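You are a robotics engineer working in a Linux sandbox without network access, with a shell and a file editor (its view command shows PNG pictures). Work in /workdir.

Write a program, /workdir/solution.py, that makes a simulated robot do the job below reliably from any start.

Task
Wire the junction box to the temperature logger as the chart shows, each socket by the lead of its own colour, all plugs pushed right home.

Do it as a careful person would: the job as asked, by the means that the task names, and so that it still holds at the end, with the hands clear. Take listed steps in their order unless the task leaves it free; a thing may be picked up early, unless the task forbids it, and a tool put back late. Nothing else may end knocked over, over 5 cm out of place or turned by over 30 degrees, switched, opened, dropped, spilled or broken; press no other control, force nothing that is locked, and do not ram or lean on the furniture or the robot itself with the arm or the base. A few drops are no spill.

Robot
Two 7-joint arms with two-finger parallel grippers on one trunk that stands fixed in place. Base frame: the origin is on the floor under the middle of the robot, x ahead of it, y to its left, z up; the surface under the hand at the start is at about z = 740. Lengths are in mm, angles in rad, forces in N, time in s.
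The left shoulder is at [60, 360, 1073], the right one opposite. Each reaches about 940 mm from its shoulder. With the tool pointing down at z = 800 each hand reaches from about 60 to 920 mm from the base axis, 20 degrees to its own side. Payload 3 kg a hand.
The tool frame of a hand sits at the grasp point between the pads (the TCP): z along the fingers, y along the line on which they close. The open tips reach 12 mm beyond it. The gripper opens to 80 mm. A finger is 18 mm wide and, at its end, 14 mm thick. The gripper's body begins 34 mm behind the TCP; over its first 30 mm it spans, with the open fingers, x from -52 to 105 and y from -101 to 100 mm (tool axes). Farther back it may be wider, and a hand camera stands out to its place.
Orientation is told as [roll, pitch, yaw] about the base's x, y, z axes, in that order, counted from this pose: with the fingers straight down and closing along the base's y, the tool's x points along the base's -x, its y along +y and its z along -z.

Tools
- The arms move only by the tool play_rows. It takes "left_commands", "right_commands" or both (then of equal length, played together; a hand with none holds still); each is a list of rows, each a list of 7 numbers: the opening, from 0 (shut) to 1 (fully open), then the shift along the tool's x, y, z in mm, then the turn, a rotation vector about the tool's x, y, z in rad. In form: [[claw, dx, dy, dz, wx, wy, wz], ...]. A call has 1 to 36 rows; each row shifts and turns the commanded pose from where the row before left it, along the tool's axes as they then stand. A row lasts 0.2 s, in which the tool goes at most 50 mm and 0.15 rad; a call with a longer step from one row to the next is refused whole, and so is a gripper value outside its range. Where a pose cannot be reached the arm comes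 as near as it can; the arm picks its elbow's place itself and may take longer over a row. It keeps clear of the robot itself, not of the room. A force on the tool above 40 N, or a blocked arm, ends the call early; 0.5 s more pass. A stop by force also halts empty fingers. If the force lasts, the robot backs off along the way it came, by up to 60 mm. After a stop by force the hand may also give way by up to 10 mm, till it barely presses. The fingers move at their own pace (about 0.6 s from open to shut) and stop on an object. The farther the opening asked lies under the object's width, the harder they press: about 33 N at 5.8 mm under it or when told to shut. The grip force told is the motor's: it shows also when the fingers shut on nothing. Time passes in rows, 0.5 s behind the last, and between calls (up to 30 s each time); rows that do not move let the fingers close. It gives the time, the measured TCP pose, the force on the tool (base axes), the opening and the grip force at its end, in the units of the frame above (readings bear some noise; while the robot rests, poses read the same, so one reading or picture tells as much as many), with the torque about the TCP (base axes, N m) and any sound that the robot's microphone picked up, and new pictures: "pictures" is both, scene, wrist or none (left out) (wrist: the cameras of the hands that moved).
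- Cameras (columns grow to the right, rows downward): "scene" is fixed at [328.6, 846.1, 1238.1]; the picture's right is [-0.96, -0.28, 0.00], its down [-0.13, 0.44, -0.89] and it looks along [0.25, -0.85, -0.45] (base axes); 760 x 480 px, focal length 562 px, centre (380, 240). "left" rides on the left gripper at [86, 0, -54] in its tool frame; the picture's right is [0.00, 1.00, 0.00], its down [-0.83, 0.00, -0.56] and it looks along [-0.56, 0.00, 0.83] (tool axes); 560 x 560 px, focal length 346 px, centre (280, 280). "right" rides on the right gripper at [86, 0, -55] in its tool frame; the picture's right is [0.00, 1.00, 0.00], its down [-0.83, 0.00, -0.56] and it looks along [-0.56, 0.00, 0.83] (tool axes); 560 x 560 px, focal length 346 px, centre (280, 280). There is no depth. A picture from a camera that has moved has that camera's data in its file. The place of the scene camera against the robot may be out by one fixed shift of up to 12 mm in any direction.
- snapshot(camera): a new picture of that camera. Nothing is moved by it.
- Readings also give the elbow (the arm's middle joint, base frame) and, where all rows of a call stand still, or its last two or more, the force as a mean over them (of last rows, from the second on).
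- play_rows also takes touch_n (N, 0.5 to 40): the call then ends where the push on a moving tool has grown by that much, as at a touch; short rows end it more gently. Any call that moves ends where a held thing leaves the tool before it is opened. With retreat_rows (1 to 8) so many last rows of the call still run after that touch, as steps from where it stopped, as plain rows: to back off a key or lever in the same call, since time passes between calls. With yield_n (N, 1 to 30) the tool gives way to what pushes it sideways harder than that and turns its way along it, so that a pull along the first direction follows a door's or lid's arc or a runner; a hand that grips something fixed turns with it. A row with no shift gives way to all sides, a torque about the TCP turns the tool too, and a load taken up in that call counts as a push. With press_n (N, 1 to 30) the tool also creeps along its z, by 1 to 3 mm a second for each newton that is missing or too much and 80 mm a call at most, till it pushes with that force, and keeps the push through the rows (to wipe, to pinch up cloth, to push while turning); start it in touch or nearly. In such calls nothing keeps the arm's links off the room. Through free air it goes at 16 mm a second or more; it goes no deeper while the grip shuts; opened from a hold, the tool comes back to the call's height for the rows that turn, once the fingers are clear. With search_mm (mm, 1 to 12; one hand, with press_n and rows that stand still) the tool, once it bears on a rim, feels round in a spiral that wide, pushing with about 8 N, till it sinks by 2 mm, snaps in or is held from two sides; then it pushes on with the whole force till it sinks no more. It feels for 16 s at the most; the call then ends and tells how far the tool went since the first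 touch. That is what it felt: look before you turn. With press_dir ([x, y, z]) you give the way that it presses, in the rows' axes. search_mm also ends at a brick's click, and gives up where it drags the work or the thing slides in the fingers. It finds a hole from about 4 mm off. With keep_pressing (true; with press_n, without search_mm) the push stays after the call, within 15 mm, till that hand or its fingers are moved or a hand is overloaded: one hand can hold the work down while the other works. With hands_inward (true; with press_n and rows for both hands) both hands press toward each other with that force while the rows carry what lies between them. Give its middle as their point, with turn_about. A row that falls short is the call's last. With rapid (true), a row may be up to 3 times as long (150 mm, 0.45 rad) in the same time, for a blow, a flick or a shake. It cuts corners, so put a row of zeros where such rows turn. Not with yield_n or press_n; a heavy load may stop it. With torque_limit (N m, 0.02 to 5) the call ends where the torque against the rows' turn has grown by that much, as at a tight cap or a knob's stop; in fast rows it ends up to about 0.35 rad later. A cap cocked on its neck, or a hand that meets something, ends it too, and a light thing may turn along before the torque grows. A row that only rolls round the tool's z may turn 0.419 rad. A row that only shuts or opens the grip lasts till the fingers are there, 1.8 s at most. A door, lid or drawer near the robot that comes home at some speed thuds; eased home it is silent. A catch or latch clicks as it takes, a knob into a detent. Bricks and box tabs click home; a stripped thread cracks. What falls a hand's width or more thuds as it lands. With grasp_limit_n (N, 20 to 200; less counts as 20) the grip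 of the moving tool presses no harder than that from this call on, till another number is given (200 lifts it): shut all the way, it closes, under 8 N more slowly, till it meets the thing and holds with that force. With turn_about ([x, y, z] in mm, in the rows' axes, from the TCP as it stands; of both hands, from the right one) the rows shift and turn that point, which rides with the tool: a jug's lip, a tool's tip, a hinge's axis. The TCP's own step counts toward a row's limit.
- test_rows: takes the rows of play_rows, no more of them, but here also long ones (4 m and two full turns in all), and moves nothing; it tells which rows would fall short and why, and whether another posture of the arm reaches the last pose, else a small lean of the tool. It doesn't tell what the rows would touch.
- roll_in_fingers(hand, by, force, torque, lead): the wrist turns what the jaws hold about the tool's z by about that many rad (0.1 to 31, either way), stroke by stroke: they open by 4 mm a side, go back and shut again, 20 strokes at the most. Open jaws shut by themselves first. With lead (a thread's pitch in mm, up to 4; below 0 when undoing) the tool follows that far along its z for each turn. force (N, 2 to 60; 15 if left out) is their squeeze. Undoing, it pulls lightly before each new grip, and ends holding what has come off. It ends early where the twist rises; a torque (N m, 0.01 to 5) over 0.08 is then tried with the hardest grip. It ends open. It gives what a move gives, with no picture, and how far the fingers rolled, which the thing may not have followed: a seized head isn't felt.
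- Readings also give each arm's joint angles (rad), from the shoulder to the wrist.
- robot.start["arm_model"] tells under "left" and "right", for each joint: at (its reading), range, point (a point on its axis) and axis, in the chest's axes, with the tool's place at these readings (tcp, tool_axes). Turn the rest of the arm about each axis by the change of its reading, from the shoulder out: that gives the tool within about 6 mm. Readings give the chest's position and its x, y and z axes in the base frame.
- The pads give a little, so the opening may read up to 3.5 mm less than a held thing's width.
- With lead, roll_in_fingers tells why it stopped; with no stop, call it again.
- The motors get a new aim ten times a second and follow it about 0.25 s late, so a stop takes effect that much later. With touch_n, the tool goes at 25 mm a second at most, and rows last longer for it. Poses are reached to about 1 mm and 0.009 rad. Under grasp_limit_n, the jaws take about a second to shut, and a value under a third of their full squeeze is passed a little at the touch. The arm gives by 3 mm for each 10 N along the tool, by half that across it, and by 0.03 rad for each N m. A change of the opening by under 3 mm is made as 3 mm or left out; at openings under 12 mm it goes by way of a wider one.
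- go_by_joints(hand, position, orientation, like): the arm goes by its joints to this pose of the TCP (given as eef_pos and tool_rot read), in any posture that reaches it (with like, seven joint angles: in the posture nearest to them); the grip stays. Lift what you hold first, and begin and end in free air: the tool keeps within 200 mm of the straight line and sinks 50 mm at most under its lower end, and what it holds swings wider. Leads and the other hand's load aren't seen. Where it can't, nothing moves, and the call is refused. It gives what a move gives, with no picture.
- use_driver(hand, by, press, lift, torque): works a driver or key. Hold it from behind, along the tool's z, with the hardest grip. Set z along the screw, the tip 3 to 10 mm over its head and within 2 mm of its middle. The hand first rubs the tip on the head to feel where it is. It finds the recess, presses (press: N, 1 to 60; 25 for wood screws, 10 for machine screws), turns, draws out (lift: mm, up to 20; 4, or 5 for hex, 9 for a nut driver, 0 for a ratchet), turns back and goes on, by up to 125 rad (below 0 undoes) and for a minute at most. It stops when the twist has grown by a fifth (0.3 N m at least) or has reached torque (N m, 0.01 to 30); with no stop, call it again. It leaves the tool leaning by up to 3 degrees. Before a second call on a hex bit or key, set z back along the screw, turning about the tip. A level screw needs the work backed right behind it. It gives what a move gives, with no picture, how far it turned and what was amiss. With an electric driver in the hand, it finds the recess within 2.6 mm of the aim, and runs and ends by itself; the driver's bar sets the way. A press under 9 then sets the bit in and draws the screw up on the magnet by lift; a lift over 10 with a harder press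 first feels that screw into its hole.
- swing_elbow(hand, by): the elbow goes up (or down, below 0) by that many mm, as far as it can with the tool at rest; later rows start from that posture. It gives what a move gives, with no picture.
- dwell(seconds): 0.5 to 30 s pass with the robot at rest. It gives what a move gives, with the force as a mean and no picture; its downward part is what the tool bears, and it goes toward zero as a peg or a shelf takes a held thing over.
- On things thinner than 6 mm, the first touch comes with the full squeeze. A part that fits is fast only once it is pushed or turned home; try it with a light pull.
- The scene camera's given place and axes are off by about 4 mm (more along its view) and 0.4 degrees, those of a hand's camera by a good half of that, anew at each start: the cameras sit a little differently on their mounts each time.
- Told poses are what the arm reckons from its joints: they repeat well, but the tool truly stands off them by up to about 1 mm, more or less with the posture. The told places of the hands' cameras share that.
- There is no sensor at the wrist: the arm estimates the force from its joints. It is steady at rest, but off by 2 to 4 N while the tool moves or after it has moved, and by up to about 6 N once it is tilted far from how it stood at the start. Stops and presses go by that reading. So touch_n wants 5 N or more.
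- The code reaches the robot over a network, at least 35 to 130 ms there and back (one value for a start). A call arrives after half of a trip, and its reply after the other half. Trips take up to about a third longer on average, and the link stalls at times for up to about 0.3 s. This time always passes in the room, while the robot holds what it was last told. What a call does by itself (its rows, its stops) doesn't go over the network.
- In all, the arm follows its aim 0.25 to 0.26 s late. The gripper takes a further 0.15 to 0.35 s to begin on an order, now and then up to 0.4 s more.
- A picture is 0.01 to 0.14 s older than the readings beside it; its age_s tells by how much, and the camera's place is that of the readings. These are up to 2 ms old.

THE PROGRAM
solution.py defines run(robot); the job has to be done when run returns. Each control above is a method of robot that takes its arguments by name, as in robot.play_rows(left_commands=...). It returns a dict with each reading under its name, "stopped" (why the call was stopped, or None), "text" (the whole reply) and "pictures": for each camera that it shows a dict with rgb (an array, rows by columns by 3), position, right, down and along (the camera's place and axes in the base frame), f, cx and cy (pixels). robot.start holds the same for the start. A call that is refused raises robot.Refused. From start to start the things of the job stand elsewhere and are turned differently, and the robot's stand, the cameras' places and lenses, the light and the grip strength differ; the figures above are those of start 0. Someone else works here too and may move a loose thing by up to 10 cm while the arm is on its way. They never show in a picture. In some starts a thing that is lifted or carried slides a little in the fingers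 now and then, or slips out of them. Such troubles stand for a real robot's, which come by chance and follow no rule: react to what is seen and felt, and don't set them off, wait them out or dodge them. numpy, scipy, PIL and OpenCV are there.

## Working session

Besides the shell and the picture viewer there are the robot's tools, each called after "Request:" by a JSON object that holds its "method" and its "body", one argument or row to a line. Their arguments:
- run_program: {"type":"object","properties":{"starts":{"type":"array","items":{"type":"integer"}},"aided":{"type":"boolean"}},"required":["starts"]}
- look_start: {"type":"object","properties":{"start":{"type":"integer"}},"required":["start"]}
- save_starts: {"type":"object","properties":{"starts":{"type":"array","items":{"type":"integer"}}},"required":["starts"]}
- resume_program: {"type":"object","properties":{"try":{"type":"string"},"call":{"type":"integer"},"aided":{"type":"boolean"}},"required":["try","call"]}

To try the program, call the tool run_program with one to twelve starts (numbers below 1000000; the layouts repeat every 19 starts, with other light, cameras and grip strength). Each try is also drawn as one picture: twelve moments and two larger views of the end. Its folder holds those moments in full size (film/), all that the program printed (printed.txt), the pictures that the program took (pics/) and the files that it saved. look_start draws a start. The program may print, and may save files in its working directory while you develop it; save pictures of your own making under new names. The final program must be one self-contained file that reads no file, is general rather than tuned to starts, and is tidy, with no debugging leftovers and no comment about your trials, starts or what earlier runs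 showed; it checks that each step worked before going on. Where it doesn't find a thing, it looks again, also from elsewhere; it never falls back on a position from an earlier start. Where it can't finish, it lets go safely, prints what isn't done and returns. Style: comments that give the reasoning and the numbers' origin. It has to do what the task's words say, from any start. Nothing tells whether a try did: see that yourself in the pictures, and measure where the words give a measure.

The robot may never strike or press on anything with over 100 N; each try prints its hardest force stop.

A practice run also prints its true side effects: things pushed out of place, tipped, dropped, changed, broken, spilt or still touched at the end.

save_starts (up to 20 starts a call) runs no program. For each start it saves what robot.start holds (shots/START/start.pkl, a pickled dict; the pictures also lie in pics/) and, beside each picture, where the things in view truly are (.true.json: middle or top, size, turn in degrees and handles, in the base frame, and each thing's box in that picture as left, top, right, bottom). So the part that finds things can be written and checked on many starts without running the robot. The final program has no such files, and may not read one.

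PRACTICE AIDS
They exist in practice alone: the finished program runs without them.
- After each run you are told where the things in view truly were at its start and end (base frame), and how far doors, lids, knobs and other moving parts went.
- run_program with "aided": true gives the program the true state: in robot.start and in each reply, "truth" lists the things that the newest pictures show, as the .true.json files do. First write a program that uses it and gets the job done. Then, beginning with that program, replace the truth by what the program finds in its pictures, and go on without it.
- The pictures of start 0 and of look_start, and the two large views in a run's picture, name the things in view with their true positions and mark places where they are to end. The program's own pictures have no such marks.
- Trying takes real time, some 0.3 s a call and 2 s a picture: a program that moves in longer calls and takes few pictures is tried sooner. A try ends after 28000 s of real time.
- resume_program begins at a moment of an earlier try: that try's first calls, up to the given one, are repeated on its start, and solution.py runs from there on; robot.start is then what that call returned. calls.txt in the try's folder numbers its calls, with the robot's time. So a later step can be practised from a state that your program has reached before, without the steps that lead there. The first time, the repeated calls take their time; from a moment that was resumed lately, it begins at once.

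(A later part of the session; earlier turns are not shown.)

```bash
cd /workdir && cat src/c_sock.py src/d_hand.py
```

```text
# ---------------------------------------------------------------- sockets

# What is seen at a socket's place: a free socket of this colour ('white' on the logger),
# or a plug of this colour that would be right home if the socket were there.
Sighting = namedtuple('Sighting', 'place colour plugged')


def find_sockets(picture):
    """Free sockets that face the robot, from a picture of a whole box."""
    ground = picture.ground(SOCKET_Z)
    bright = np.log(picture.bright)

    def levels(spots):
        return np.array([picture.sample(bright, ground + [0, y, z]) for y, z in spots])

    # The plate is 36 x 22. Its holes hardly show on the black one, which is told from the box.
    holes = levels([(y, 0) for y, _ in HOLES])
    plate = levels([(0, 0), (12, 0), (-12, 0), (6, 6.5), (-6, 6.5), (6, -6.5), (-6, -6.5)])
    rim = levels([(15, 0), (-15, 0), (0, 7.5), (0, -7.5)])
    around = levels([(21.5, 0), (-21.5, 0), (10, -15), (-10, -15), (21.5, 13), (-21.5, 13)])
    holed = np.minimum(plate.min(0) - holes.max(0), 0.6) + 0.2 * (plate.mean(0) - holes.mean(0))
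    black = around.min(0) - np.maximum(plate.max(0), rim.max(0))
    visible = picture.shows(ground, 25)
    sightings = []
    for score, floor in ((holed, 0.15), (black, 0.2)):
        for index in peaks((score * visible).astype(np.float32), floor, 15)[:30]:
            near = tuple(slice(max(i - 4, 0), i + 5) for i in index)
            weight = np.maximum(score[near] - 0.6 * score[index], 0)
            place = np.tensordot(weight, ground[near], 2) / weight.sum()
            paint = picture.sample(picture.rgb, place + lattice([0], (-14, -12, 12, 14), (-5, 0, 5))[None])
            colour = main_colour(paint, 0.75 * np.exp(around.min(0)[index])) or 'white'
            if (colour == 'black') == (score is black):
                sightings.append(Sighting(place, colour, False))
    return sightings


def find_holes(picture, socket, yaw):
    """The pixels of a socket's two holes in a close picture, or None.

    The socket may be 7 mm off the guess. A hole and its ring may be darker or paler than
    the plate, so each is found as the spot where the two shapes explain most of the picture.
    """
    step = 0.2
    sideways, upward = np.arange(-90, 91) * step, np.arange(-65, 66) * step
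    left = heading(yaw + 90)
    points = socket + sideways[None, :, None] * left + upward[:, None, None] * UP
    patch = np.log(picture.sample(picture.bright, points)).astype(float)
    u, v = np.mgrid[-25:26, -25:26] * step
    out = np.hypot(u, v)
    explained, shares = [], []
    for side, radius in HOLES:
        window = out < radius + 1.8
        shapes = [np.ones_like(u), u, v] + [np.tanh((r - out) / 0.45) for r in (radius, radius + RING)]
        kernels = np.zeros((5, *u.shape))
        kernels[:, window] = np.linalg.qr(np.array(shapes)[:, window].T)[0].T
        parts = np.array([cv2.filter2D(patch, -1, kernel) ** 2 for kernel in kernels])
        spread = cv2.filter2D(patch ** 2, -1, window.astype(float)) - parts[:3].sum(0)
        shift = -round(side / step)
        explained.append(np.roll(parts[3:].sum(0), shift, axis=1))
        shares.append(explained[-1] / np.roll(spread + 1e-3, shift, axis=1))
    both = np.minimum(*(cv2.dilate(share, np.ones((3, 3))) for share in shares))
    both *= (np.abs(upward) < 7)[:, None] & (np.abs(sideways) < 7)[None]
    row, column = np.unravel_index(both.argmax(), both.shape)
    DBG.append(both.max())  # dbg
    if both.max() < 0.45:
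        return None
    centres = []
    for (side, _), energy in zip(HOLES, explained):
        near = energy[row - 4:row + 5, column - 4:column + 5]
        i, j = np.add(np.unravel_index(near.argmax(), near.shape), (row - 4, column - 4))
        up, along = (0.5 * (a - c) / min(a - 2 * b + c, -1e-9)     # top of a parabola
                     for a, b, c in (energy[i - 1:i + 2, j], energy[i, j - 1:j + 2]))
        centres.append(points[i, j] + step * ((round(side / step) + along) * left + up * UP))
    return picture.pixel(centres)


def place_socket(picture, guess, yaw):
    """A socket's middle from a close picture, or None. The holes' spacing tells how far it is."""
    seen = find_holes(picture, guess, yaw)
    if seen is None:
        return None
    holes = np.array([side * heading(yaw + 90) for side, _ in HOLES])

    def misses(place):      # holes are found to about 0.15 px; the guess is good to about 3 mm
        return np.r_[(picture.pixel(place + holes) - seen).ravel() / 0.15, (place - guess) / 3]

    return least_squares(misses, guess).x


class Row:
    """The sockets of one box, counted from the robot's left."""

    def __init__(self, name, colours):
        self.name = name
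        self.colours = list(colours)      # None stands for a colour that is not yet known
        self.first = None
        self.yaw = 0.0                    # the way a plug goes in
        self.plugs = {}                   # index: (colour, how far it stands out)
        self.picture = None               # the last one that showed the row

    def socket(self, index):
        return self.first - index * PITCH * heading(self.yaw + 90)

    @property
    def middle(self):
        return self.socket((len(self.colours) - 1) / 2)

    def standoff(self, points):
        """How far points lie in front of the box's face."""
        return (self.first - points) @ heading(self.yaw)

    def covers(self, points, margin):
        """Which points lie over the box. It is 90 deep and ends 40 beyond the last socket."""
        beside = np.abs((points - self.middle) @ heading(self.yaw + 90))
        half = PITCH * (len(self.colours) - 1) / 2 + 40
        return (beside < half + margin) & (np.abs(self.standoff(points) + 45) < 45 + margin)

    def suits(self, index, sighting):
        if sighting.plugged:
            return self.first is not None
        if self.colours[index] is None:
            return sighting.colour != 'white'
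        return sighting.colour == self.colours[index]

    def chain(self, sightings, start, end):
        """A sighting for each socket of a row between these two points, or None."""
        step = (end - start) / (len(self.colours) - 1)
        across = np.cross(UP, step / np.linalg.norm(step))
        chain = []
        for index in range(len(self.colours)):
            fitting = []
            for sighting in sightings:
                offset = sighting.place - start - index * step
                depth = offset @ across
                # A plug that is only partly in stands out by up to the length of its pins.
                if (np.linalg.norm(offset - depth * across) < 3.5 and self.suits(index, sighting)
                        and abs(depth) < (DEPTH + 3 if sighting.plugged else 6)):
                    fitting.append(sighting)
            if not fitting:
                return None
            chain.append(min(fitting, key=lambda sighting: not sighting.plugged))
        return chain

    def update(self, sightings):
        """Place the row anew if every one of its sockets is among the sightings.

        Asking for all of them is what keeps the count right when the box has been moved.
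        """
        count = len(self.colours)
        fits = []
        for start in sightings:
            for end in sightings:
                span = start.place - end.place
                length = np.linalg.norm(span)
                # A camera that sits 6 mm off its told height sees the row 3 % off its length.
                if abs(length / (PITCH * (count - 1)) - 1) > 0.04 or span[1] < 0.8 * length:
                    continue
                chain = self.chain(sightings, start.place, end.place)
                if chain and (None not in self.colours or len({s.colour for s in chain}) == count):
                    fits.append((*self.face(chain), chain))
        if not fits:
            return False
        _, self.first, self.yaw, chain = min(fits, key=lambda fit: fit[0])
        self.colours = [known or seen.colour for known, seen in zip(self.colours, chain)]
        self.plugs = {index: (seen.colour, float(self.standoff(seen.place)))
                      for index, seen in enumerate(chain) if seen.plugged}
        return True

    def unmoved(self, sightings):
        """Whether all its sockets but one, which a cord may hide, show where they were."""
        return sum(all(apart(seen.place, self.socket(index)) > 5 for seen in sightings)
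                   for index in range(len(self.colours))) <= 1

    @staticmethod
    def face(chain):
        """Misfit, first socket and yaw of the straight row through a chain of sightings."""
        places = np.array([sighting.place for sighting in chain])
        free = np.array([not sighting.plugged for sighting in chain])
        index = np.arange(len(chain))

        def misfit(line):
            first, step = line[:2], line[2:]
            offsets = places[:, :2] - first - index[:, None] * step
            depth = offsets @ [-step[1], step[0]] / np.linalg.norm(step)
            # A plug may stand out but cannot be in too deep, so standing out costs little.
            depth = np.where(free | (depth > 0), depth, 0.7 * np.tanh(depth))
            return np.r_[depth, offsets @ step / np.linalg.norm(step)]

        steps = np.median(np.diff(places[:, :2], axis=0), axis=0)
        fit = least_squares(misfit, np.r_[np.median(places[:, :2] - index[:, None] * steps, axis=0), steps])
        yaw = np.degrees(np.arctan2(fit.x[3], fit.x[2])) + 90
        middle = at_height(fit.x[:2] + index.mean() * fit.x[2:], SOCKET_Z)
        return fit.cost, middle + index.mean() * PITCH * heading(yaw + 90), float(yaw)


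# ---------------------------------------------------------------- the chart

def read_chart(picture, behind):
    """Which channel (from 0) each colour's line ends at, or None if the chart isn't clear.

    The chart stands behind the boxes, at about the point given. It has a column of coloured
    bars; from each a line of its colour runs to the right, to one of the channels' boxes.
    These are level with the bars, CH 1 at the top, and go on one row lower. The hand's
    camera shows it all upside down, its rows level.
    """
    columns, rows = np.meshgrid(*map(np.arange, picture.pale.shape[::-1]))
    rays = picture.ray(np.stack([columns, rows], -1))
    points = picture.eye + rays * ((behind[0] - picture.eye[0]) / np.maximum(rays[..., :1], 0.05))
    sheet = (points[..., 2] > BOX_TOP + 10) & (np.abs(points[..., 1] - behind[1]) < 230)
    if not sheet.any():
        return None
    rgb = picture.rgb / np.percentile(picture.rgb[sheet], 70, axis=0)     # the paper is 1
    masks = colour_masks(rgb, 0.5)

    # Purple and pink are found nowhere else up there; their bars tell where the column is.
    bars = []
    for colour in ('purple', 'pink'):
        solid = cv2.morphologyEx((masks[colour] & sheet).astype(np.uint8), cv2.MORPH_CLOSE, np.ones((1, 15)))
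        solid = cv2.morphologyEx(solid, cv2.MORPH_OPEN, np.ones((11, 35)))       # drops the line
        boxes = cv2.connectedComponentsWithStats(solid)[2][1:]
        bars += sorted((box for box in boxes if 3 < box[2] / box[3] < 8), key=lambda box: box[4])[-1:]
    if not bars:
        return None
    left, top, width, height, _ = np.mean(bars, axis=0)
    if left < 1.2 * width:
        return None
    column = slice(int(left + 0.05 * width), int(left + 0.6 * width))
    near = np.abs(np.arange(len(sheet)) - top - height / 2) < 6 * height
    levels, inks = [], []
    for colour in COLOURS:
        mask = masks[colour][:, column] & near[:, None]
        cover = np.convolve(mask.mean(1), np.ones(int(height) | 1), 'same')
        if cover.max() < 0.45 * height:
            return None
        levels.append(np.flatnonzero(cover > 0.9 * cover.max()).mean())
        mask[np.abs(np.arange(len(sheet)) - levels[-1]) > height / 2] = False
        inks.append(1 - np.median(rgb[:, column][mask], axis=0))
    levels = np.polyval(np.polyfit(range(len(levels)), sorted(levels, reverse=True), 2), range(CHANNELS))
    if not (np.all(np.abs(np.diff(levels) / height + 1.2) < 0.3) and height < levels[-1]):
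        return None

    # The lines end 1.2 bar widths from the bars and are level for the last quarter of that.
    # Blur thins a line's ink but keeps its tint, so tints are compared as directions.
    profile = rgb[:, int(left - 1.08 * width):int(left - 0.92 * width)].mean(1)
    lines = []
    for level in levels:
        band = profile[int(level - height / 2):int(level + height / 2) + 1]
        lines.append(1 - band[band.sum(1).argmin()] / np.median(band, axis=0))
    lines, inks = np.array(lines), np.array(inks)
    strength = np.linalg.norm(lines, axis=1)
    likeness = inks @ lines.T / np.outer(np.linalg.norm(inks, axis=1), np.maximum(strength, 0.15))
    channels = linear_sum_assignment(likeness, maximize=True)[1]
    DBG.append((likeness[range(len(COLOURS)), channels], strength))  # dbg
    if likeness[range(len(COLOURS)), channels].min() < 0.85 or np.delete(strength, channels).max() > 0.12:
        return None
    return {colour: int(channel) for colour, channel in zip(COLOURS, channels)}


# ---------------------------------------------------------------- the arms

# A hand's pose is (x, y, z, yaw, lean, roll). At (0, 0, 0) the fingers point down and the
# camera is on the robot's side; lean tips them forward, roll to the left.
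DOWN = np.diag([-1.0, 1.0, -1.0])
OPENING = 32.0          # 3.5 mm of room on each side of a plug
REACH = 712.0           # from shoulder to wrist; the arm is straight at 719
FINGER_TIPS = lattice((-9, 0, 9), np.outer((-1, 1), OPENING / 2 + np.array([0, 7, 14])).ravel(), [12])
# The underside of the hand in tool axes: body, the block in front of it, camera.
HULL = np.vstack([lattice((-21, -10, 0, 10, 21), np.linspace(-101, 101, 102), [-34]),
                  lattice((-52, -42, -32), (-50, 0, 50), [-45]),
                  lattice(np.linspace(25, 105, 9), (-25, 25), [-34]),
                  FINGER_TIPS])


def tool_axes(pose):
    return turn('ZXY', [pose[3], pose[5], -pose[4]]) @ DOWN


def pose_of(place, axes, near_yaw):
    yaw, roll, back = Rotation.from_matrix(axes @ DOWN).as_euler('ZXY', degrees=True)
    return np.array([*place, near_yaw + wrap(yaw - near_yaw), -back, roll])


def shifted(pose, shift):
    return pose + np.r_[shift, 0, 0, 0]


def lifted(pose, z):
    return shifted(pose, max(z - pose[2], 0) * UP)


class Hand:
    """One arm, moved by absolute poses."""

    def __init__(self, robot, side):
        self.robot, self.side = robot, side
        self.sign = 1 if side == 'left' else -1
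        self.shoulder = np.array(robot.start['chest position']) + [60, 360 * self.sign, 0]
        self.rest = np.array([480.0, 480 * self.sign, 950, 0, 0, 0])
        self.opening = 80.0
        self.camera_error = np.zeros(3)     # in tool axes
        self.aim = np.zeros(6)
        self.read(robot.start)
        self.aim, self.readings = self.pose, 1

    def read(self, reply):
        self.reply = reply
        axes = Rotation.from_euler('xyz', reply[self.side + '_tool_rot']).as_matrix() @ DOWN
        self.pose = pose_of(reply[self.side + '_eef_pos'], axes, self.aim[3])
        self.force = np.array(reply[self.side + '_ft_force'], float)
        self.width = reply[self.side + '_grip_width']

    def stretch(self, pose):
        """From shoulder to wrist. That lies 207 behind the TCP and 88 off the tool's axis."""
        axis = tool_axes(pose)[:, 2]
        arm = pose[:3] - 207 * axis - self.shoulder
        along = arm @ axis
        return float(np.hypot(along, np.sqrt(arm @ arm - along ** 2) - 88))

    def reached(self, pose, spare=0.0):
        """The pose with its yaw counted as the wrist must turn to it, or None if out of reach."""
        arm = pose[:3] - self.shoulder
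        bearing = np.degrees(np.arctan2(arm[1], arm[0]))
        # The last joint goes from -209 to 119 degrees, counted outward from the arm's bearing.
        twist = wrap(self.sign * (pose[3] - bearing) + 45)
        if self.stretch(pose) > REACH - spare or abs(twist) > 164 - spare / 3:
            return None
        return np.r_[pose[:3], bearing + self.sign * (twist - 45), pose[4:]]

    def play(self, rows, **options):
        rows = [[self.opening / 80, *map(float, row)] for row in rows]
        self.read(self.robot.play_rows(**{self.side + '_commands': rows}, **options))
        return not self.reply['stopped']

    def go(self, *poses, step=40.0, free=True, **options):
        """Go straight from pose to pose. Returns False if the move ended early.

        Rows add to the robot's own hidden aim, about which the arm lands with a scatter of
        0.4 mm. So the aim is kept here and trimmed by the mean of the landings in free air.
        """
        rows, last = [], self.aim
        for pose in poses:
            change = pose - last
            count = int(max(1, np.ceil(np.linalg.norm(change[:3]) / step),
                            np.ceil(np.abs(change[3:]).sum() / 7)))      # under 0.15 rad a row
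            for k in range(count):
                here, there = last + change * k / count, last + change * (k + 1) / count
                axes = tool_axes(here)
                rows.append(np.r_[(there - here)[:3] @ axes,
                                  Rotation.from_matrix(axes.T @ tool_axes(there)).as_rotvec()])
            last = pose
        self.aim = np.array(last, float)
        went = all(self.play(rows[k:k + 36], **options) for k in range(0, len(rows), 36))
        miss = self.pose - self.aim
        log_go(self, went, miss, free)  # dbg
        if not went or (free and (np.abs(miss) > 4).any()):
            self.aim, self.readings = self.pose, 1
            return False
        if free:
            self.readings = min(self.readings + 1, 8)
            self.aim += miss / self.readings
        return True

    def travel(self, pose):
        """Go up first and down last, so as to pass 60 mm over the boxes."""
        height = BOX_TOP + 72
        if not self.go(lifted(self.aim, height), lifted(pose, height), pose):
            return self.go(lifted(self.aim, height), lifted(pose, height), pose)
        return True

    def set_opening(self, opening):
        self.opening = opening
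        self.play([np.zeros(6)])
        log('   grip', opening, self.width, self.force)  # dbg

    @property
    def holds_plug(self):
        """The pads give a little, so a plug held by its sides reads 24 to 25."""
        return self.opening == 0 and 22.5 < self.width < 26

    def picture(self):
        reply = self.robot.snapshot(camera=self.side)
        log_pic(self, reply)  # dbg
        return Picture(reply['pictures'][self.side], tool_axes(self.pose) @ self.camera_error)

    def in_tool(self, plug):
        axes = tool_axes(self.pose)
        return Plug(plug.colour, (plug.place - self.pose[:3]) @ axes, axes.T @ plug.axes)

    def in_base(self, held):
        axes = tool_axes(self.pose)
        return Plug(held.colour, self.pose[:3] + axes @ held.place, axes @ held.axes)

    def pose_for(self, held, place, yaw):
        """The pose that puts a held plug's label level at this place and yaw."""
        axes = turn('z', yaw) @ held.axes.T
        return pose_of(place - axes @ held.place, axes, yaw)
```

```bash
cd /workdir && cat src/e_job.py | head -420
```

```text
# ---------------------------------------------------------------- the job

HOME = NOSE + PIN - DEPTH         # from a box's face to the label's middle when a plug is home
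CARRY_Z = SEATED_Z + THICK + 5    # a carried label: just over the plugs that are in
LEANS = range(0, 15, 2)           # leaning adds reach; from 15 on the camera nears the cords
GRIP_PLACES = (3, 9, -3)          # behind a plug's middle; the 18 mm pads stay on its body
TRIES = 12                        # for one socket, before it is given up
# Between them these show all the table that the arms reach, the likeliest parts first.
VIEWPOINTS = [(x, y, MAT_Z + 240) for x in (630, 490, 720) for y in (300, -80, 110, -280, 490)]


class Step(namedtuple('Step', 'colour row index')):
    """One connection to make."""

    @property
    def socket(self):
        return self.row.socket(self.index)

    @property
    def done(self):
        """The catch holds a plug 4 mm out or right in; the picture is good to about 1 mm."""
        there, out = self.row.plugs.get(self.index, (None, 0))
        return there == self.colour and out < 2


def grip_pose(plug, back, yaw, lean, roll):
    """Fingers round the plug, this far behind its middle, their tips level with its underside."""
    pose = np.array([0, 0, 0, yaw, lean, roll], float)
    axes = tool_axes(pose)
    hold = plug.place - back * heading(plug.yaw) - 4 * UP
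    z = plug.place[2] - THICK + 0.6 - (FINGER_TIPS @ axes.T)[:, 2].min()
    return shifted(pose, hold + axes[:, 2] * (z - hold[2]) / axes[2, 2])


def taken_along(pose, plug, there):
    """The pose of a hand that holds a plug, once that is shifted and turned to lie there."""
    spin = wrap(there.yaw - plug.yaw)
    return np.r_[there.place + turn('z', spin) @ (pose[:3] - plug.place), pose[3] + spin, pose[4:]]


def label_place(socket, yaw, gap):
    """Where the label is when the pins' tips are this far in front of the socket."""
    return socket - (NOSE + PIN + gap) * heading(yaw) + THICK / 2 * UP


def seated_plug(row, index):
    colour, out = row.plugs[index]
    return Plug(colour, label_place(row.socket(index), row.yaw, out - DEPTH), turn('z', row.yaw))


class Job:
    def __init__(self, robot):
        self.hands = Hand(robot, 'left'), Hand(robot, 'right')
        self.junction = Row('junction box', [None] * len(COLOURS))
        self.logger = Row('logger', ['white'] * CHANNELS)
        self.rows = self.junction, self.logger
        self.loose = []              # the plugs on the mat, newest sighting first
        self.sightings = []          # of sockets, in the last survey
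        self.fresh = set()           # the rows looked at since anything was last touched
        self.working = self.hands    # the hands that are not at rest

    # ---- looking

    def use(self, hand):
        """Only one hand is over the board at a time."""
        for other in self.working:
            if other is not hand:
                other.travel(other.rest)
        self.working = (hand,)

    def picture_from(self, pose):
        """A picture by the hand at work if it gets there with ease, else by the nearer one."""
        hand = min(self.hands, key=lambda hand: (hand not in self.working or hand.stretch(pose) > 650,
                                                 hand.stretch(pose)))
        self.use(hand)
        hand.opening = 80.0        # wide open, the fingers hide only the picture's corners
        hand.travel(pose)
        return hand.picture()

    def survey(self, x, y, z):
        """Look down from here and take in what shows. Returns the rows seen whole."""
        picture = self.picture_from(np.array([x, y, z, 0, 0, 0], float))
        plugs = find_plugs(picture, (LYING_Z + SEATED_Z) / 2)
        as_seated = [at_height(picture.slide(plug.place, SEATED_Z) + HOME * heading(plug.yaw), SOCKET_Z)
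                     for plug in plugs]
        self.sightings = find_sockets(picture) + [Sighting(place, plug.colour, True) for plug, place
                                                  in zip(plugs, as_seated) if abs(plug.yaw) < 45]
        seen = [row for row in self.rows if row.update(self.sightings)]
        for row in seen:
            row.picture = picture
        # Seen from the front, a plug on the mat looks further from the box than any that is in.
        lying = [Plug(plug.colour, picture.slide(plug.place, LYING_Z), turn('z', plug.yaw))
                 for plug, place in zip(plugs, as_seated)
                 if not any(row.covers(place, DEPTH + 3) and abs(plug.yaw - row.yaw) < 10
                            for row in self.placed_rows)]
        self.loose = lying + [plug for plug in self.loose if not picture.shows(plug.place, 40) and not any(
            new.colour == plug.colour and apart(new.place, plug.place) < 25 for new in lying)]
        log_survey(self, seen, lying)  # dbg
        return seen

    @property
    def placed_rows(self):
        return [row for row in self.rows if row.first is not None]

    def look_at(self, row):
        """Place a row and its plugs anew: from in front of where it was, else from further round."""
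        x, y, _ = row.middle
        near = (x - 125, y, MAT_Z + 225), (x - 160, y + 25, MAT_Z + 200), (x - 100, y - 25, MAT_Z + 250)
        if (row in self.fresh or any(row in self.survey(*view) for view in near) or row.unmoved(self.sightings)
                or any(row in self.survey(*view) for view in VIEWPOINTS)):
            self.fresh.add(row)
        return row in self.fresh

    def seated(self):
        return [seated_plug(row, index) for row in self.rows for index in row.plugs]

    def lead(self, colour):
        """The plugs of one lead, as far as they are known."""
        return [plug for plug in self.seated() + self.loose if plug.colour == colour][:2]

    def others(self, plug):
        return [other for other in self.seated() + self.loose
                if other.colour != plug.colour or apart(other.place, plug.place) > 30]

    def find_lead(self, colour):
        """The loose plugs of a lead; looks all over the table if one of the two is missing."""
        for view in VIEWPOINTS:
            if len(self.lead(colour)) == 2:
                break
            self.survey(*view)
        return [plug for plug in self.lead(colour) if plug.place[2] < SOCKET_Z]

    @staticmethod
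    def close_look(hand, plug, reach):
        """The same plug, within reach of where it was, in a picture from where the hand is."""
        picture = hand.picture()
        found = [seen for seen in find_plugs(picture, plug.place[2], plug.place, (reach + 15, reach + 15))
                 if seen.colour == plug.colour and abs(wrap(seen.yaw - plug.yaw)) < 30]
        return min(found, key=lambda seen: apart(seen.place, plug.place), default=None), picture

    def calibrate(self, hand):
        """Find how far the camera sits off its told place, which may be 5 mm.

        A label on the mat is at a known height, which gives the error along the fingers. The
        error across them turns with the hand, so two looks a quarter turn apart give that.
        """
        self.use(hand)
        for plug in sorted(self.loose, key=lambda plug: apart(plug.place, hand.rest))[:4]:
            looks = []
            for yaw in (0, 80 * hand.sign):
                pose = hand.reached(np.r_[at_height(plug.place, BOX_TOP + 15), yaw, 0, 0])
                seen = pose is not None and hand.travel(pose) and self.close_look(hand, plug, 25)[0]
                if seen:
                    looks.append((seen.place, tool_axes(hand.pose)))
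            if len(looks) == 2:
                (first, first_axes), (second, second_axes) = looks
                error = np.linalg.solve([*(second_axes - first_axes)[:2], (first_axes + second_axes)[2] / 2],
                                        [*(first - second)[:2], LYING_Z - (first + second)[2] / 2])
                log('camera error', hand.side, error)  # dbg
                if np.abs(error).max() < 8:       # more than that, and the plug was moved
                    hand.camera_error += error
                    return

    def read_chart(self):
        """The chart stands 170 behind the gap between the boxes."""
        behind = (self.junction.socket(len(COLOURS) - 1) + self.logger.first) / 2 + [170, -20, 0]
        for back, side, z, lean in ((230, 0, 270, 38), (260, 20, 250, 42), (220, -20, 290, 33)):
            pose = np.array([behind[0] - back, behind[1] + side, MAT_Z + z, 0, lean, 0])
            channels = read_chart(self.picture_from(pose), behind)
            log('chart', channels, DBG[-1])  # dbg
            if channels:
                return channels
        return None

    # ---- planning

    def clear(self, pose, margin=1.5, plugs=()):
        """Whether the hand stays off the boxes, and its open fingers off these plugs."""
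        axes = tool_axes(pose)
        hull = pose[:3] + HULL @ axes.T
        low = hull[hull[:, 2] < BOX_TOP + 0.6]
        return not (any(row.covers(low, margin).any() for row in self.rows)
                    or any(plug.covers(pose[:3] + FINGER_TIPS @ axes.T, 1.5).any()
                           for plug in plugs if apart(plug.place, pose) < 75))

    def inserters(self, step):
        """The hands that can push a plug into this socket, each with the least lean for it."""
        options = []
        for hand in self.hands:
            for lean in LEANS:
                pose = np.r_[step.socket - 15 * heading(step.row.yaw) + 6 * UP, step.row.yaw, lean, 0]
                if hand.reached(pose) is not None:
                    # Upright is best, but better to lean than to work with a straight arm.
                    stretch = hand.stretch(pose)
                    options.append((lean + 0.6 * max(stretch - 685, 0) + stretch / 1e3, hand, lean))
        leans = {}
        for _, hand, lean in sorted(options, key=lambda option: option[0]):
            leans.setdefault(hand, lean)
        return list(leans.items())

    def square_grip(self, hand, plug, lean, backs, spare):
        """The grip for inserting: pads flat on the plug's sides, camera behind it.

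        A plug that lies on a cord is tilted, and the hand tilts with it.
        """
        pitch, roll = np.degrees(np.arcsin(plug.axes[2, :2]))
        tilt = np.clip(lean + pitch, 0, max(LEANS)), roll if abs(roll) > 2.5 else 0
        for back in backs:
            pose = hand.reached(grip_pose(plug, back, plug.yaw, *tilt), spare)
            if pose is not None and self.clear(pose, 1.5 + spare, self.others(plug)):
                return pose
        return None

    def any_grip(self, hand, plug, backs, spare):
        """A grip that will do to move a plug, as upright as can be.

        The hand is 200 wide along the line on which the fingers close. Over a plug that lies
        beside a box it must be rolled away from the box, and then only pinches the plug.
        """
        tilts = lattice((0, 180), (0, 6, 12), np.arange(-14, 14.1, 0.25))
        others = self.others(plug)
        for back in backs:
            for reverse, lean, roll in sorted(tilts, key=lambda tilt: np.abs(tilt) @ (1 / 45, 0.2, 1)):
                pose = hand.reached(grip_pose(plug, back, plug.yaw + reverse, lean, roll), spare)
                if pose is not None and self.clear(pose, 1.5, others):
                    return pose
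        return None

    def resting_places(self, plug, step):
        """Clear spots to put a plug on, best first: in front of its socket and facing it."""
        row = step.row
        best = step.socket - 100 * heading(row.yaw)
        ground = row.picture.ground(MAT_Z + 3, best, (150, 250))
        busy = clutter(row.picture, ground, plug.colour)
        spots = ground[::4, ::4].reshape(-1, 3)
        other_end = max((end.tail for end in self.lead(plug.colour)), key=lambda end: apart(end, plug.tail))
        span = max(apart(other_end, plug.tail), LEAD - 30)
        x, y = np.mgrid[-36:37, -36:37]
        options = []
        for angle in range(-180, 180, 15):
            way = heading(row.yaw + angle)
            along, beside = np.abs(x * way[0] + y * way[1]), np.abs(y * way[0] - x * way[1])
            # Costs in mm of way: a cord under the body tilts it, one under a finger matters less.
            weight = 0.6 * ((along < NOSE + 1) & (beside < FLANK + 2)) + 0.1 * ((along < 14) & (beside < 31))
            cost = cv2.filter2D(busy, -1, weight)[::4, ::4].ravel() + 1.5 * abs(angle)
            cost += np.linalg.norm((spots - best)[:, :2], axis=1)
            fits = np.linalg.norm((spots - (NOSE + RELIEF) * way - other_end)[:, :2], axis=1) <= span
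            for box in self.rows:
                fits &= ~box.covers(spots, NOSE + PIN + 6)
            # Leave room for the fingers round it, and keep its cord off the other plugs too.
            for other in self.others(plug):
                for behind in (0, 45, 90):
                    fits &= ~other.covers(spots - behind * way, 40)
            options += [(cost[k], angle, k) for k in np.flatnonzero(fits & (cost < 600))]
        return (Plug(plug.colour, at_height(spots[k], LYING_Z), turn('z', row.yaw + angle))
                for _, angle, k in sorted(options))

    def serves(self, there, hand, grip, plug, takers):
        """Whether a hand with this grip can put the plug there, and a taker then grip it square."""
        end = taken_along(grip, plug, there)
        reached = hand.reached(end, 5)
        if reached is None or abs(reached[3] - end[3]) > 1 or not self.clear(end, 5):
            return False
        # The stiff cord may turn the plug by 25 degrees once it is let go.
        settled = [there._replace(axes=turn('z', there.yaw + off)) for off in (-25, 25)]
        return any(all(self.square_grip(taker, way, lean, GRIP_PLACES[:1], 5) is not None for way in settled)
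                   for taker, lean in takers)

    # ---- handling

    def pick(self, hand, plug, plan):
        """Look at a plug from close by, grip it as plan(plug) says, and check the grip.

        Returns the plug in tool axes, or None with the hand empty and clear.
        """
        self.use(hand)
        self.fresh.clear()
        hand.opening = OPENING
        hover = plan(plug)
        if hover is None or not hand.travel(shifted(hover, 42 * UP)):
            return None
        seen, picture = self.close_look(hand, plug, 25)
        self.loose = [other for other in self.loose if other is not plug]
        if seen is None:
            log('pick: not seen')  # dbg
            return None
        log('pick: seen', seen.place, seen.yaw, 'tilt', np.degrees(seen.axes[2, :2]), 'expected', plug.place, plug.yaw)  # dbg
        # Its size tells its height to about 1 mm; it may lie on a cord, but not in the mat.
        plug = seen._replace(place=picture.slide(seen.place, max(seen.place[2] - 1, plug.place[2])))
        grip = plan(plug)
        if grip is None or not hand.go(shifted(grip, 16 * UP), step=20):
            log('pick: bad grip')  # dbg
            return None
        hand.go(grip, step=2, free=False, touch_n=6)
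        # A finger may stand on a cord (4 thick); any higher, and it stands on something else.
        if hand.pose[2] < grip[2] + 6:
            hand.set_opening(0)
            if hand.width > 26:        # a cord is caught beside the plug: grip above it
                hand.set_opening(OPENING)
                hand.go(shifted(grip, 5 * UP))
                hand.set_opening(0)
        if hand.holds_plug:
            return hand.in_tool(plug)
        log('pick: bad grip, width', hand.width, 'over', hand.pose[2] - grip[2])  # dbg
        self.let_go(hand)
        return None

    @staticmethod
    def carry(hand, held, row, pose):
        """Take a held plug up, and over the other plugs to above this pose."""
        height = CARRY_Z - (tool_axes(pose) @ held.place)[2]
        start = lifted(hand.aim, height)
        away = shifted(start, -max(50 - row.standoff(start[:3]), 0) * heading(row.yaw))   # room to turn the pins
        return hand.go(start, away, lifted(pose, height), step=15)

    @staticmethod
    def let_go(hand):
        hand.set_opening(OPENING)
        hand.go(shifted(hand.aim, 40 * UP), step=15)

    def put_down(self, hand, held):
        """Lower what the hand holds onto the mat where it is, and let go."""
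        if hand.width > 10:
            body = held.point(lattice((-NOSE, NOSE), (-FLANK, FLANK), [-THICK]))
            lowest = (np.vstack([body, FINGER_TIPS]) @ tool_axes(hand.aim).T)[:, 2].min()
            down = shifted(hand.aim, (MAT_Z + 0.3 - lowest - hand.aim[2]) * UP)
            if hand.go(lifted(down, min(down[2] + 16, hand.aim[2])), step=15):
                hand.go(down, step=2, free=False, touch_n=6)
        self.let_go(hand)

    def move_aside(self, plug, step, takers, backs):
        """Put a plug where a hand that reaches its socket can get a square grip on it."""
        grips = [(hand, self.any_grip(hand, plug, backs, 5)) for hand in self.hands]
        for hand, grip in sorted((pair for pair in grips if pair[1] is not None),
                                 key=lambda pair: pair[0].stretch(pair[1])):
            there = next((there for there in self.resting_places(plug, step)
                          if self.serves(there, hand, grip, plug, takers)), None)
            if there is None:
                continue
            log('move aside', hand.side, grip, 'to', there.place, there.yaw)  # dbg
            held = self.pick(hand, plug, lambda seen: self.any_grip(hand, seen, backs, 0))
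            if held is not None:
                self.carry(hand, held, step.row, taken_along(hand.pose, hand.in_base(held), there))
                self.put_down(hand, held)
            return

    def insert(self, hand, held, step):
        """Carry a held plug to its socket, line it up and push it home; else put it down."""
        socket, yaw = step.socket, step.row.yaw

        def pose_at(gap):
            return hand.pose_for(held, label_place(socket, yaw, gap), yaw)

        if not self.carry(hand, held, step.row, pose_at(30)):
            return self.put_down(hand, held)
        for _ in range(4):
            # From 30 and 20 mm away the holes show beyond the plug at any of the leans. Plug and
            # socket are placed in the same picture, so the camera's errors mostly cancel.
            for gap in (30, 20):
                if not (hand.go(pose_at(gap), step=10) and hand.holds_plug):
                    return self.put_down(hand, held)
                seen, picture = self.close_look(hand, hand.in_base(held), 10)
                found = place_socket(picture, socket, yaw)
                if seen is None or found is None:
                    log('insert: not seen', 'plug' if seen is None else 'socket')  # dbg
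                    return self.put_down(hand, held)
                held = hand.in_tool(Plug(seen.colour, *fit_label(picture, seen.place, seen.axes, 10, 15)[:2]))
                socket = found
                log('insert: held', held.place, pose_of([0, 0, 0], held.axes.T, 0)[3:], 'holes %.2f' % DBG[-1], 'socket', socket, socket - step.socket)  # dbg
                if hand.reached(pose_at(-DEPTH), -4) is None or not self.clear(pose_at(-DEPTH)):
                    log('insert: bad grip')  # dbg
                    return self.put_down(hand, held)
            if hand.go(pose_at(3), step=8) and self.push(hand, step, pose_at(0), 0):
                return self.let_go(hand)
        hand.go(pose_at(30), step=5, free=False)
        return self.put_down(hand, held)

    @staticmethod
    def push(hand, step, mouth, depth):
        """Push a plug on from this depth. Returns whether it is in far enough to be let go.

        mouth is the hand's pose at which the pins touch the socket. The arm is a spring of
        3 N/mm, so the aim's lead over the plug sets the force: some 6 N slide the pins in,
        some 15 N take them over the catch. Much more would shove the board along, hence the
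        small steps, which end as the catch is heard.
        """
        way, snapped = heading(step.row.yaw), False
        for aim in (5, *np.arange(DEPTH + 2, DEPTH + 20, 1.5)):
            if aim < depth:
                continue
            went = hand.go(shifted(mouth, aim * way), step=2, free=False)
            depth = (hand.pose - mouth)[:3] @ way
            snapped = 'snap' in hand.reply['text']
            log('   push %.1f depth %.1f' % (aim, depth), hand.force, 'SNAP' if snapped else '')  # dbg
            if snapped or not went or depth < 2 or aim - depth > 9:
                break
        hand.go(shifted(hand.aim, ((hand.pose - hand.aim)[:3] @ way) * way), free=False)   # ease off
        if snapped:
            step.row.plugs[step.index] = step.colour, 0.0
        return snapped or (depth > 7 and hand.holds_plug)

    def press_home(self, step, hand, lean, backs):
        """Grip a plug that stands out of its socket and push it on."""
        depth = DEPTH - step.row.plugs[step.index][1]
        if self.pick(hand, seated_plug(step.row, step.index),
                     lambda seen: self.square_grip(hand, seen, lean, backs, 0)) is not None:
            self.push(hand, step, shifted(hand.aim, -depth * heading(step.row.yaw)), depth)
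            self.let_go(hand)

    # ---- the wiring

    def advance(self, step, tried):
        """Do the next thing toward a connection. Returns False if there is nothing to be done.

        What keeps failing is varied: the grip moves along the plug, and every fourth try
        begins by putting the plug elsewhere.
        """
        log('== connect', step.colour, step.row.name, step.index, 'try', tried)  # dbg
```

```bash
cd /workdir && sed -n 412,520p src/e_job.py; cat src/z_dev.py; cat build.py; cat lg.py; cat pushes.py
```

```text
    # ---- the wiring

    def advance(self, step, tried):
        """Do the next thing toward a connection. Returns False if there is nothing to be done.

        What keeps failing is varied: the grip moves along the plug, and every fourth try
        begins by putting the plug elsewhere.
        """
        log('== connect', step.colour, step.row.name, step.index, 'try', tried)  # dbg
        takers = self.inserters(step)
        backs = np.roll(GRIP_PLACES, -(tried // 2))
        if step.index in step.row.plugs:
            if not takers or step.row.plugs[step.index][0] != step.colour:
                return False
            self.press_home(step, *takers[0], backs)
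            return True
        found = self.find_lead(step.colour)
        if not (takers and found):
            return False
        # The junction box stands on the left and gets the lead's left end.
        plug = (max if step.row is self.junction else min)(found, key=lambda plug: plug.place[1])
        direct = [(hand, lean) for hand, lean in takers if self.square_grip(hand, plug, lean, backs, 2) is not None]
        if direct and tried % 4 < 3:
            hand, lean = direct[0]
            log('direct', hand.side, lean)  # dbg
            held = self.pick(hand, plug, lambda seen: self.square_grip(hand, seen, lean, backs, 0))
            if held is not None:
                self.insert(hand, held, step)
        else:
            self.move_aside(plug, step, takers, backs)
        return True

    def order(self, channels):
        """All ten connections, in an order in which the cords don't get in each other's way.

        The lead nearest the boxes goes first, so that no cord is drawn over a plug that is
        still to be picked up. Of its ends, that one goes first which leaves more slack.
        """
        ends = {colour: sorted((plug.tail for plug in self.find_lead(colour)), key=lambda end: end[1])
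                for colour in COLOURS}
        steps = []
        for colour in sorted(COLOURS, key=lambda colour: -max([end[0] for end in ends[colour]], default=0)):
            pair = [Step(colour, self.junction, self.junction.colours.index(colour)),
                    Step(colour, self.logger, channels[colour])]
            if ends[colour] and apart(pair[0].socket, ends[colour][0]) > apart(pair[1].socket, ends[colour][-1]):
                pair.reverse()
            steps += pair
        return steps

    def next_step(self, tries):
        """The first open step. Those wait that keep failing, or would bury another lead's plug."""
        def buries(step):
            below = Plug(None, label_place(step.socket, step.row.yaw, -DEPTH), turn('z', step.row.yaw))
            return any(below.covers(plug.place, 30) for plug in self.loose if plug.colour != step.colour)

        return min((step for step in tries if not step.done and tries[step] < TRIES),
                   key=lambda step: (tries[step] // 4, buries(step)), default=None)

    def wire(self):
        """Do the job. Returns what is left undone."""
        for view in VIEWPOINTS:
            self.survey(*view)
            if len(self.placed_rows) == len(self.rows):
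                break
        else:
            return ['the boxes were not found']
        for hand in self.hands[::-1]:
            self.calibrate(hand)
        channels = self.read_chart()
        if channels is None:
            return ['the chart could not be read']
        for row in self.rows:
            self.look_at(row)
        tries = dict.fromkeys(self.order(channels), 0)
        while True:
            # Act only on a fresh look. Later work may disturb earlier work, so end on one too.
            step = self.next_step(tries)
            for row in [step.row] if step else self.rows:
                if not self.look_at(row):
                    return [f'the {row.name} is no longer to be seen']
            if step != self.next_step(tries):
                continue
            if step is None:
                return [f'{step.colour} is not home in socket {step.index + 1} of the {step.row.name}'
                        for step in tries if not step.done]
            tries[step] += 1 if self.advance(step, tries[step]) else 4
            self.look_at(step.row)


def run(robot):
    job = Job(robot)
    try:
        undone = job.wire()
    except robot.Refused as refusal:
        undone = [f'a move was refused: {refusal}']
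    for hand in job.working:
        if hand.opening == 0:
            job.let_go(hand)
        hand.travel(hand.rest)
    print('Not done: ' + '; '.join(undone) if undone else 'All ten plugs are home.')


import pickle as _pk, traceback as _tb
np.set_printoptions(precision=2, suppress=True, linewidth=220)
_LOG = []; _N = [0]; _T = [0]; _TR = {}; _SUM = []
def log(*a):
    s = ' '.join(('%.2f' % x if isinstance(x, float) else str(x)) for x in a)
    _LOG.append('%6.1f %s' % (_T[0], s))
    if any(k in s for k in ('not seen', 'bad grip', 'STOP', 'MISSED')) and 'as was asked' not in s: _SUM.append(_LOG[-1][:110])
def log_go(h, went, miss, free):
    _T[0] = h.reply['time_s']
    if _T[0] > 1000: raise TimeoutError
    extra = [l for l in h.reply['text'].split('\n') if not l.startswith(('left', 'right', 'time_s', 'chest', 'stopped in', 'stops so'))]
    bad = went and free and (np.abs(miss) > 4).any()
    log('     go', h.side, 'STOP ' + str(h.reply['stopped'])[:90] if not went else ('MISSED' if bad else ''), h.aim, 'miss', miss, 'F', h.force, 'w', h.width, 'str %.0f' % h.stretch(h.aim), 'q7 %.0f' % np.degrees(h.reply[h.side + '_joint angles'][6]), extra or '')
def log_pic(h, r):
    _N[0] += 1; _T[0] = r.get('time_s', _T[0])
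    d = dict(r['pictures'][h.side]); d.update(p=h.pose[:3], R=tool_axes(h.pose), truth=r.get('truth'), w=h.width, side=h.side, err=h.camera_error.copy())
    d['rgb'] = cv2.imencode('.png', d['rgb'])[1]
    _pk.dump(d, open('p%03d.pkl' % _N[0], 'wb')); log('  pic', _N[0], h.side)
def log_survey(j, seen, lying):
    for r in seen: log('  row', r.name, r.first, r.yaw, {k: (c, round(o, 1)) for k, (c, o) in r.plugs.items()})
    log('  lying', '; '.join('%s %.0f,%.0f/%.0f' % (p.colour, *p.place[:2], p.yaw) for p in lying))
_run = run
def run(robot):
    try: _run(robot)
    except Exception: _SUM.append(_tb.format_exc()[-900:])
    finally:
        open('log.txt', 'w').write('\n'.join(_LOG) + '\n')
    n = lambda k: sum(k in l for l in _LOG)
    print('t', _T[0], 'pics', _N[0], 'connect', n('== connect'), 'aside', n('move aside'), 'tries', n('push 5.0'), 'snaps', n('SNAP'))
    print('\n'.join(_SUM[-6:]))
import sys,re
src=''.join(open(f'/workdir/src/{n}.py').read() for n in ('a_head','b_vis','c_sock','d_hand','e_job'))
if len(sys.argv)>1 and sys.argv[1]=='final':
    src=''.join(l for l in src.splitlines(True) if not l.rstrip().endswith('# dbg'))
else:
    src+=open('/workdir/src/z_dev.py').read()
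    for extra in sys.argv[1:]: src+=open(extra).read()
open('/workdir/solution.py','w').write(src)
compile(src,'s','exec');print(len(src.splitlines()),'lines')
import sys,re
d=sys.argv[1];t0=float(sys.argv[2]) if len(sys.argv)>2 else 0;t1=float(sys.argv[3]) if len(sys.argv)>3 else 1e9
mode=sys.argv[4] if len(sys.argv)>4 else ''
last={};pic=''
for l in open(d+'/log.txt'):
    try:t=float(l[:7])
    except: continue
    if not t0<=t<=t1: continue
    s=re.sub(r'\s+',' ',l[7:].strip());s=re.sub(r'(\d\.\d)\d+',r'\1',s)
    if s.startswith('pic '): pic='#'+s.split()[1];continue
    if s.startswith('go') and 'STOP' not in s and 'MISSED' not in s and 'g' not in mode: continue
    s=re.sub(r'stopped in row \d+ \(\w+ hand\): ','',s).replace('the force on the tool changed by as much as was asked; the','touch')
    if s.startswith(('lying','row')):
        if 'l' not in mode: continue
        s=pic+' '+s
    if s.startswith(('pick','insert')): s=pic+' '+s
    if s.startswith('grip 32'): continue
    print('%.0f'%t,s[:190])
import re,sys,glob,numpy as np
np.set_printoptions(precision=2,suppress=True,linewidth=200)
def arrs(l): return [np.array(a.split(),float) for a in re.findall(r'\[([-\d\. e]+)\]',l)]
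rows=[]
for d in sorted(sum([glob.glob(g) for g in sys.argv[1:]],[])):
    L=open(d+'/log.txt').read().split('\n');ins=[];gos=[];step='';pic=0
    for l in L:
        if '== connect' in l: step=' '.join(l.split()[3:5])
        if ' pic ' in l: pic=int(l.split()[2])
        if 'insert: held' in l: ins.append(arrs(l))
        if ' go ' in l: gos.append(l)
        if 'push 5.0' in l:
            depth=float(l.split()[4]);F=arrs(l)[0]
            g3=arrs(gos[-2]);g5=arrs(gos[-1]);side=gos[-1].split()[2]
            a,b=ins[-2],ins[-1]
            rows.append((d[5:],step,side,depth,F,a,b,g3,g5,pic))
if __name__=='__main__':
    for d,step,side,depth,F,a,b,g3,g5,pic in rows:
        if depth<2: print(d,step,side,'#%d'%pic,'depth',depth,'F',F,'held',b[0],b[1],'dheld',b[0]-a[0],'sock z %.1f'%b[2][2],'dsock',b[2]-a[2],'miss3',g3[1][1:3],'miss5',g5[1][1:3])
    for side in ('left','right'):
        ok=[r for r in rows if r[3]>=2 and r[2]==side]
        print(side,len(ok),'blocked',sum(r[3]<2 and r[2]==side for r in rows),'F',np.mean([r[4] for r in ok],0),np.std([r[4] for r in ok],0),'miss3',np.mean([r[7][1][:3] for r in ok],0),np.std([r[7][1][:3] for r in ok],0),'miss5',np.mean([r[8][1][:3] for r in ok],0),np.std([r[8][1][:3] for r in ok],0))
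        print('   dheld',np.mean([r[6][0]-r[5][0] for r in ok],0),np.std([r[6][0]-r[5][0] for r in ok],0),'dsock',np.mean([r[6][2]-r[5][2] for r in ok],0),np.std([r[6][2]-r[5][2] for r in ok],0),'sock z',np.mean([r[6][2][2] for r in ok]),np.std([r[6][2][2] for r in ok]))
```

```bash
cd /workdir && python3 lg.py runs/009_start21 108 128 g; echo ------; python3 lg.py runs/009_start21 272 295 g; ls runs/009_start21; grep -n -i "force\|stop" runs/009_start21/calls.txt | head; cat runs/009_start21/printed.txt | head
```

```text
113 go left [652.9 310.2 809.5 -74.4 0. 9.7] miss [ 0.4 -0.0 -0.9 0.3 -0. -0.0] F [-1.7 -1.3 0.2] w 32.4 str 481 q7 -57
113 #17 pick: seen [653.5 312.7 762.2] 105.0 tilt [-0.3 -0.2] expected [653.5 313.5 763. ] 105.5
120 go left [651.9 309.8 784.9 105.0 0. -12.7] miss [ 0.2 0.2 -0.5 0.0 -0.1 0.1] F [-0.3 -1.6 1.3] w 32.4 str 477 q7 86
122 go left [651.9 309.8 768.9 105.0 0. -12.7] miss [ 0.9 -0.4 0.4 -0.1 -0.1 0.1] F [ 1.2 -1.4 0.8] w 32.4 str 481 q7 85
122 grip 0 24.8 [ 1.1 -1.1 0.8]
128 go left [554.4 243.2 806. 0.5 -0.1 -12.6] miss [ 0.4 -0.0 1.1 0.3 0.1 -0.1] F [-1. -1.4 -0.6] w 24.8 str 417 q7 -10
------
275 go right [ 583.4 -285.3 804.6 -89.7 0. 0. ] miss [-0.6 -0.1 -0.4 0.1 -0. -0.1] F [ 0.9 -0.3 0.2] w 32.2 str 445 q7 105
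275 #36 pick: seen [ 583.2 -288.8 763.1] -89.2 tilt [0.0 0.3] expected [ 583.4 -288.3 763. ] -89.7
276 go right [ 583.1 -285.9 778.6 -89.2 0.0 0. ] miss [-0.5 0.5 -0.0 -0.2 -0.0 -0.1] F [0.4 0.4 0.4] w 32.2 str 449 q7 105
278 go right [ 583.1 -285.9 762.6 -89.2 0.0 0. ] miss [ 0.3 0.1 -0.2 -0.2 -0.0 0. ] F [0.4 1.7 2.6] w 32.2 str 453 q7 104
278 grip 0 24.5 [0.6 0.8 1. ]
284 go right [636.6 -55.7 799.1 0.7 -0.0 -0.3] miss [-1.5 0.4 0.4 0.3 -0.2 -0.0] F [0.7 0.8 0.2] w 0.0 str 569 q7 43
285 go right [636.6 -55.7 781.1 0.7 -0.0 -0.3] miss [-0.4 0.4 0.9 0.2 -0.1 0.0] F [-0.7 0.9 0.2] w 0.0 str 571 q7 44
288 go right [636.6 -55.7 821.2 0.7 -0.1 -0.3] miss [-0.9 -0.1 0.0 0.1 -0.1 0.0] F [ 0.7 0.6 -0.5] w 32.0 str 567 q7 42
290 go right [ 577.1 -137.8 975. 0. 0. 0. ] miss [-1.3 -0.5 -0.1 0. -0. 0.1] F [0. 1.7 0.5] w 79.9 str 487 q7 29
290 == connect green logger 1 try 1
290 direct right 0
calls.txt
film
film.png
log.txt
p001.pkl
p002.pkl
p003.pkl
p004.pkl
p005.pkl
p006.pkl
p007.pkl
p008.pkl
p009.pkl
p010.pkl
p011.pkl
p012.pkl
p013.pkl
p014.pkl
p015.pkl
p016.pkl
p017.pkl
p018.pkl
p019.pkl
p020.pkl
p021.pkl
p022.pkl
p023.pkl
p024.pkl
p025.pkl
p026.pkl
p027.pkl
p028.pkl
p029.pkl
p030.pkl
p031.pkl
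p032.pkl
p033.pkl
p034.pkl
p035.pkl
p036.pkl
p037.pkl
p038.pkl
p039.pkl
p040.pkl
p041.pkl
p042.pkl
p043.pkl
p044.pkl
p045.pkl
p046.pkl
p047.pkl
p048.pkl
p049.pkl
p050.pkl
p051.pkl
p052.pkl
p053.pkl
p054.pkl
p055.pkl
p056.pkl
p057.pkl
p058.pkl
p059.pkl
p060.pkl
p061.pkl
p062.pkl
p063.pkl
p064.pkl
p065.pkl
p066.pkl
p067.pkl
p068.pkl
p069.pkl
pics
printed.txt
solution.py
All ten plugs are home.
t 516.0 pics 69 connect 16 aside 4 tries 11 snaps 10
 403.1      go right STOP stopped in row 5 (right hand): the held thing left the tool; the commanded pose is n
```

```bash
cd /workdir && head -20 runs/009_start21/calls.txt; wc -l runs/009_start21/calls.txt; grep -c " go " runs/009_start21/log.txt; grep -n "STOP" runs/009_start21/log.txt | cut -c1-250; grep -o "\['.*'\]" runs/009_start21/log.txt | sort | uniq -c | sort -rn | cut -c1-220 | head -20
```

```text
1 2.4 s play_rows
2 4.0 s play_rows
3 4.2 s snapshot
4 8.8 s play_rows
5 8.9 s snapshot
6 14.6 s play_rows
7 17.2 s play_rows
8 17.4 s snapshot
9 21.3 s play_rows
10 21.5 s snapshot
11 25.3 s play_rows
12 27.3 s play_rows
13 27.4 s snapshot
14 31.5 s play_rows
15 31.6 s snapshot
16 36.4 s play_rows
17 36.5 s snapshot
18 38.9 s play_rows
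19 39.0 s snapshot
20 43.7 s play_rows
296 runs/009_start21/calls.txt
195
44:  69.4      go right STOP stopped in row 8 (right hand): the force on the tool changed by as much as was asked; the  [594.58   9.2  767.28   0.6    0.12   9.15] miss [-0.08  1.4   2.82 -0.13  0.29 -0.04] F [-1.1 -0.9  1.6] w 24.30 str 555 q7 32 
150: 193.1      go left STOP stopped in row 9 (left hand): the force on the tool changed by as much as was asked; the c [593.89 135.73 762.6   -4.19   0.     0.  ] miss [ 0.21  0.17  3.8  -0.22 -0.    0.11] F [-1.  -1.2  2. ] w 31.70 str 502 q7 33 
335: 403.1      go right STOP stopped in row 5 (right hand): the held thing left the tool; the commanded pose is now the [ 637.61 -109.6   798.82    0.51   -0.02   -0.23] miss [ -92.91 -109.1    -0.22  -88.22    0.42    0.46] F [ 0.5  0.8 -0.3] w 0.0
     10 ['heard: snap']
```

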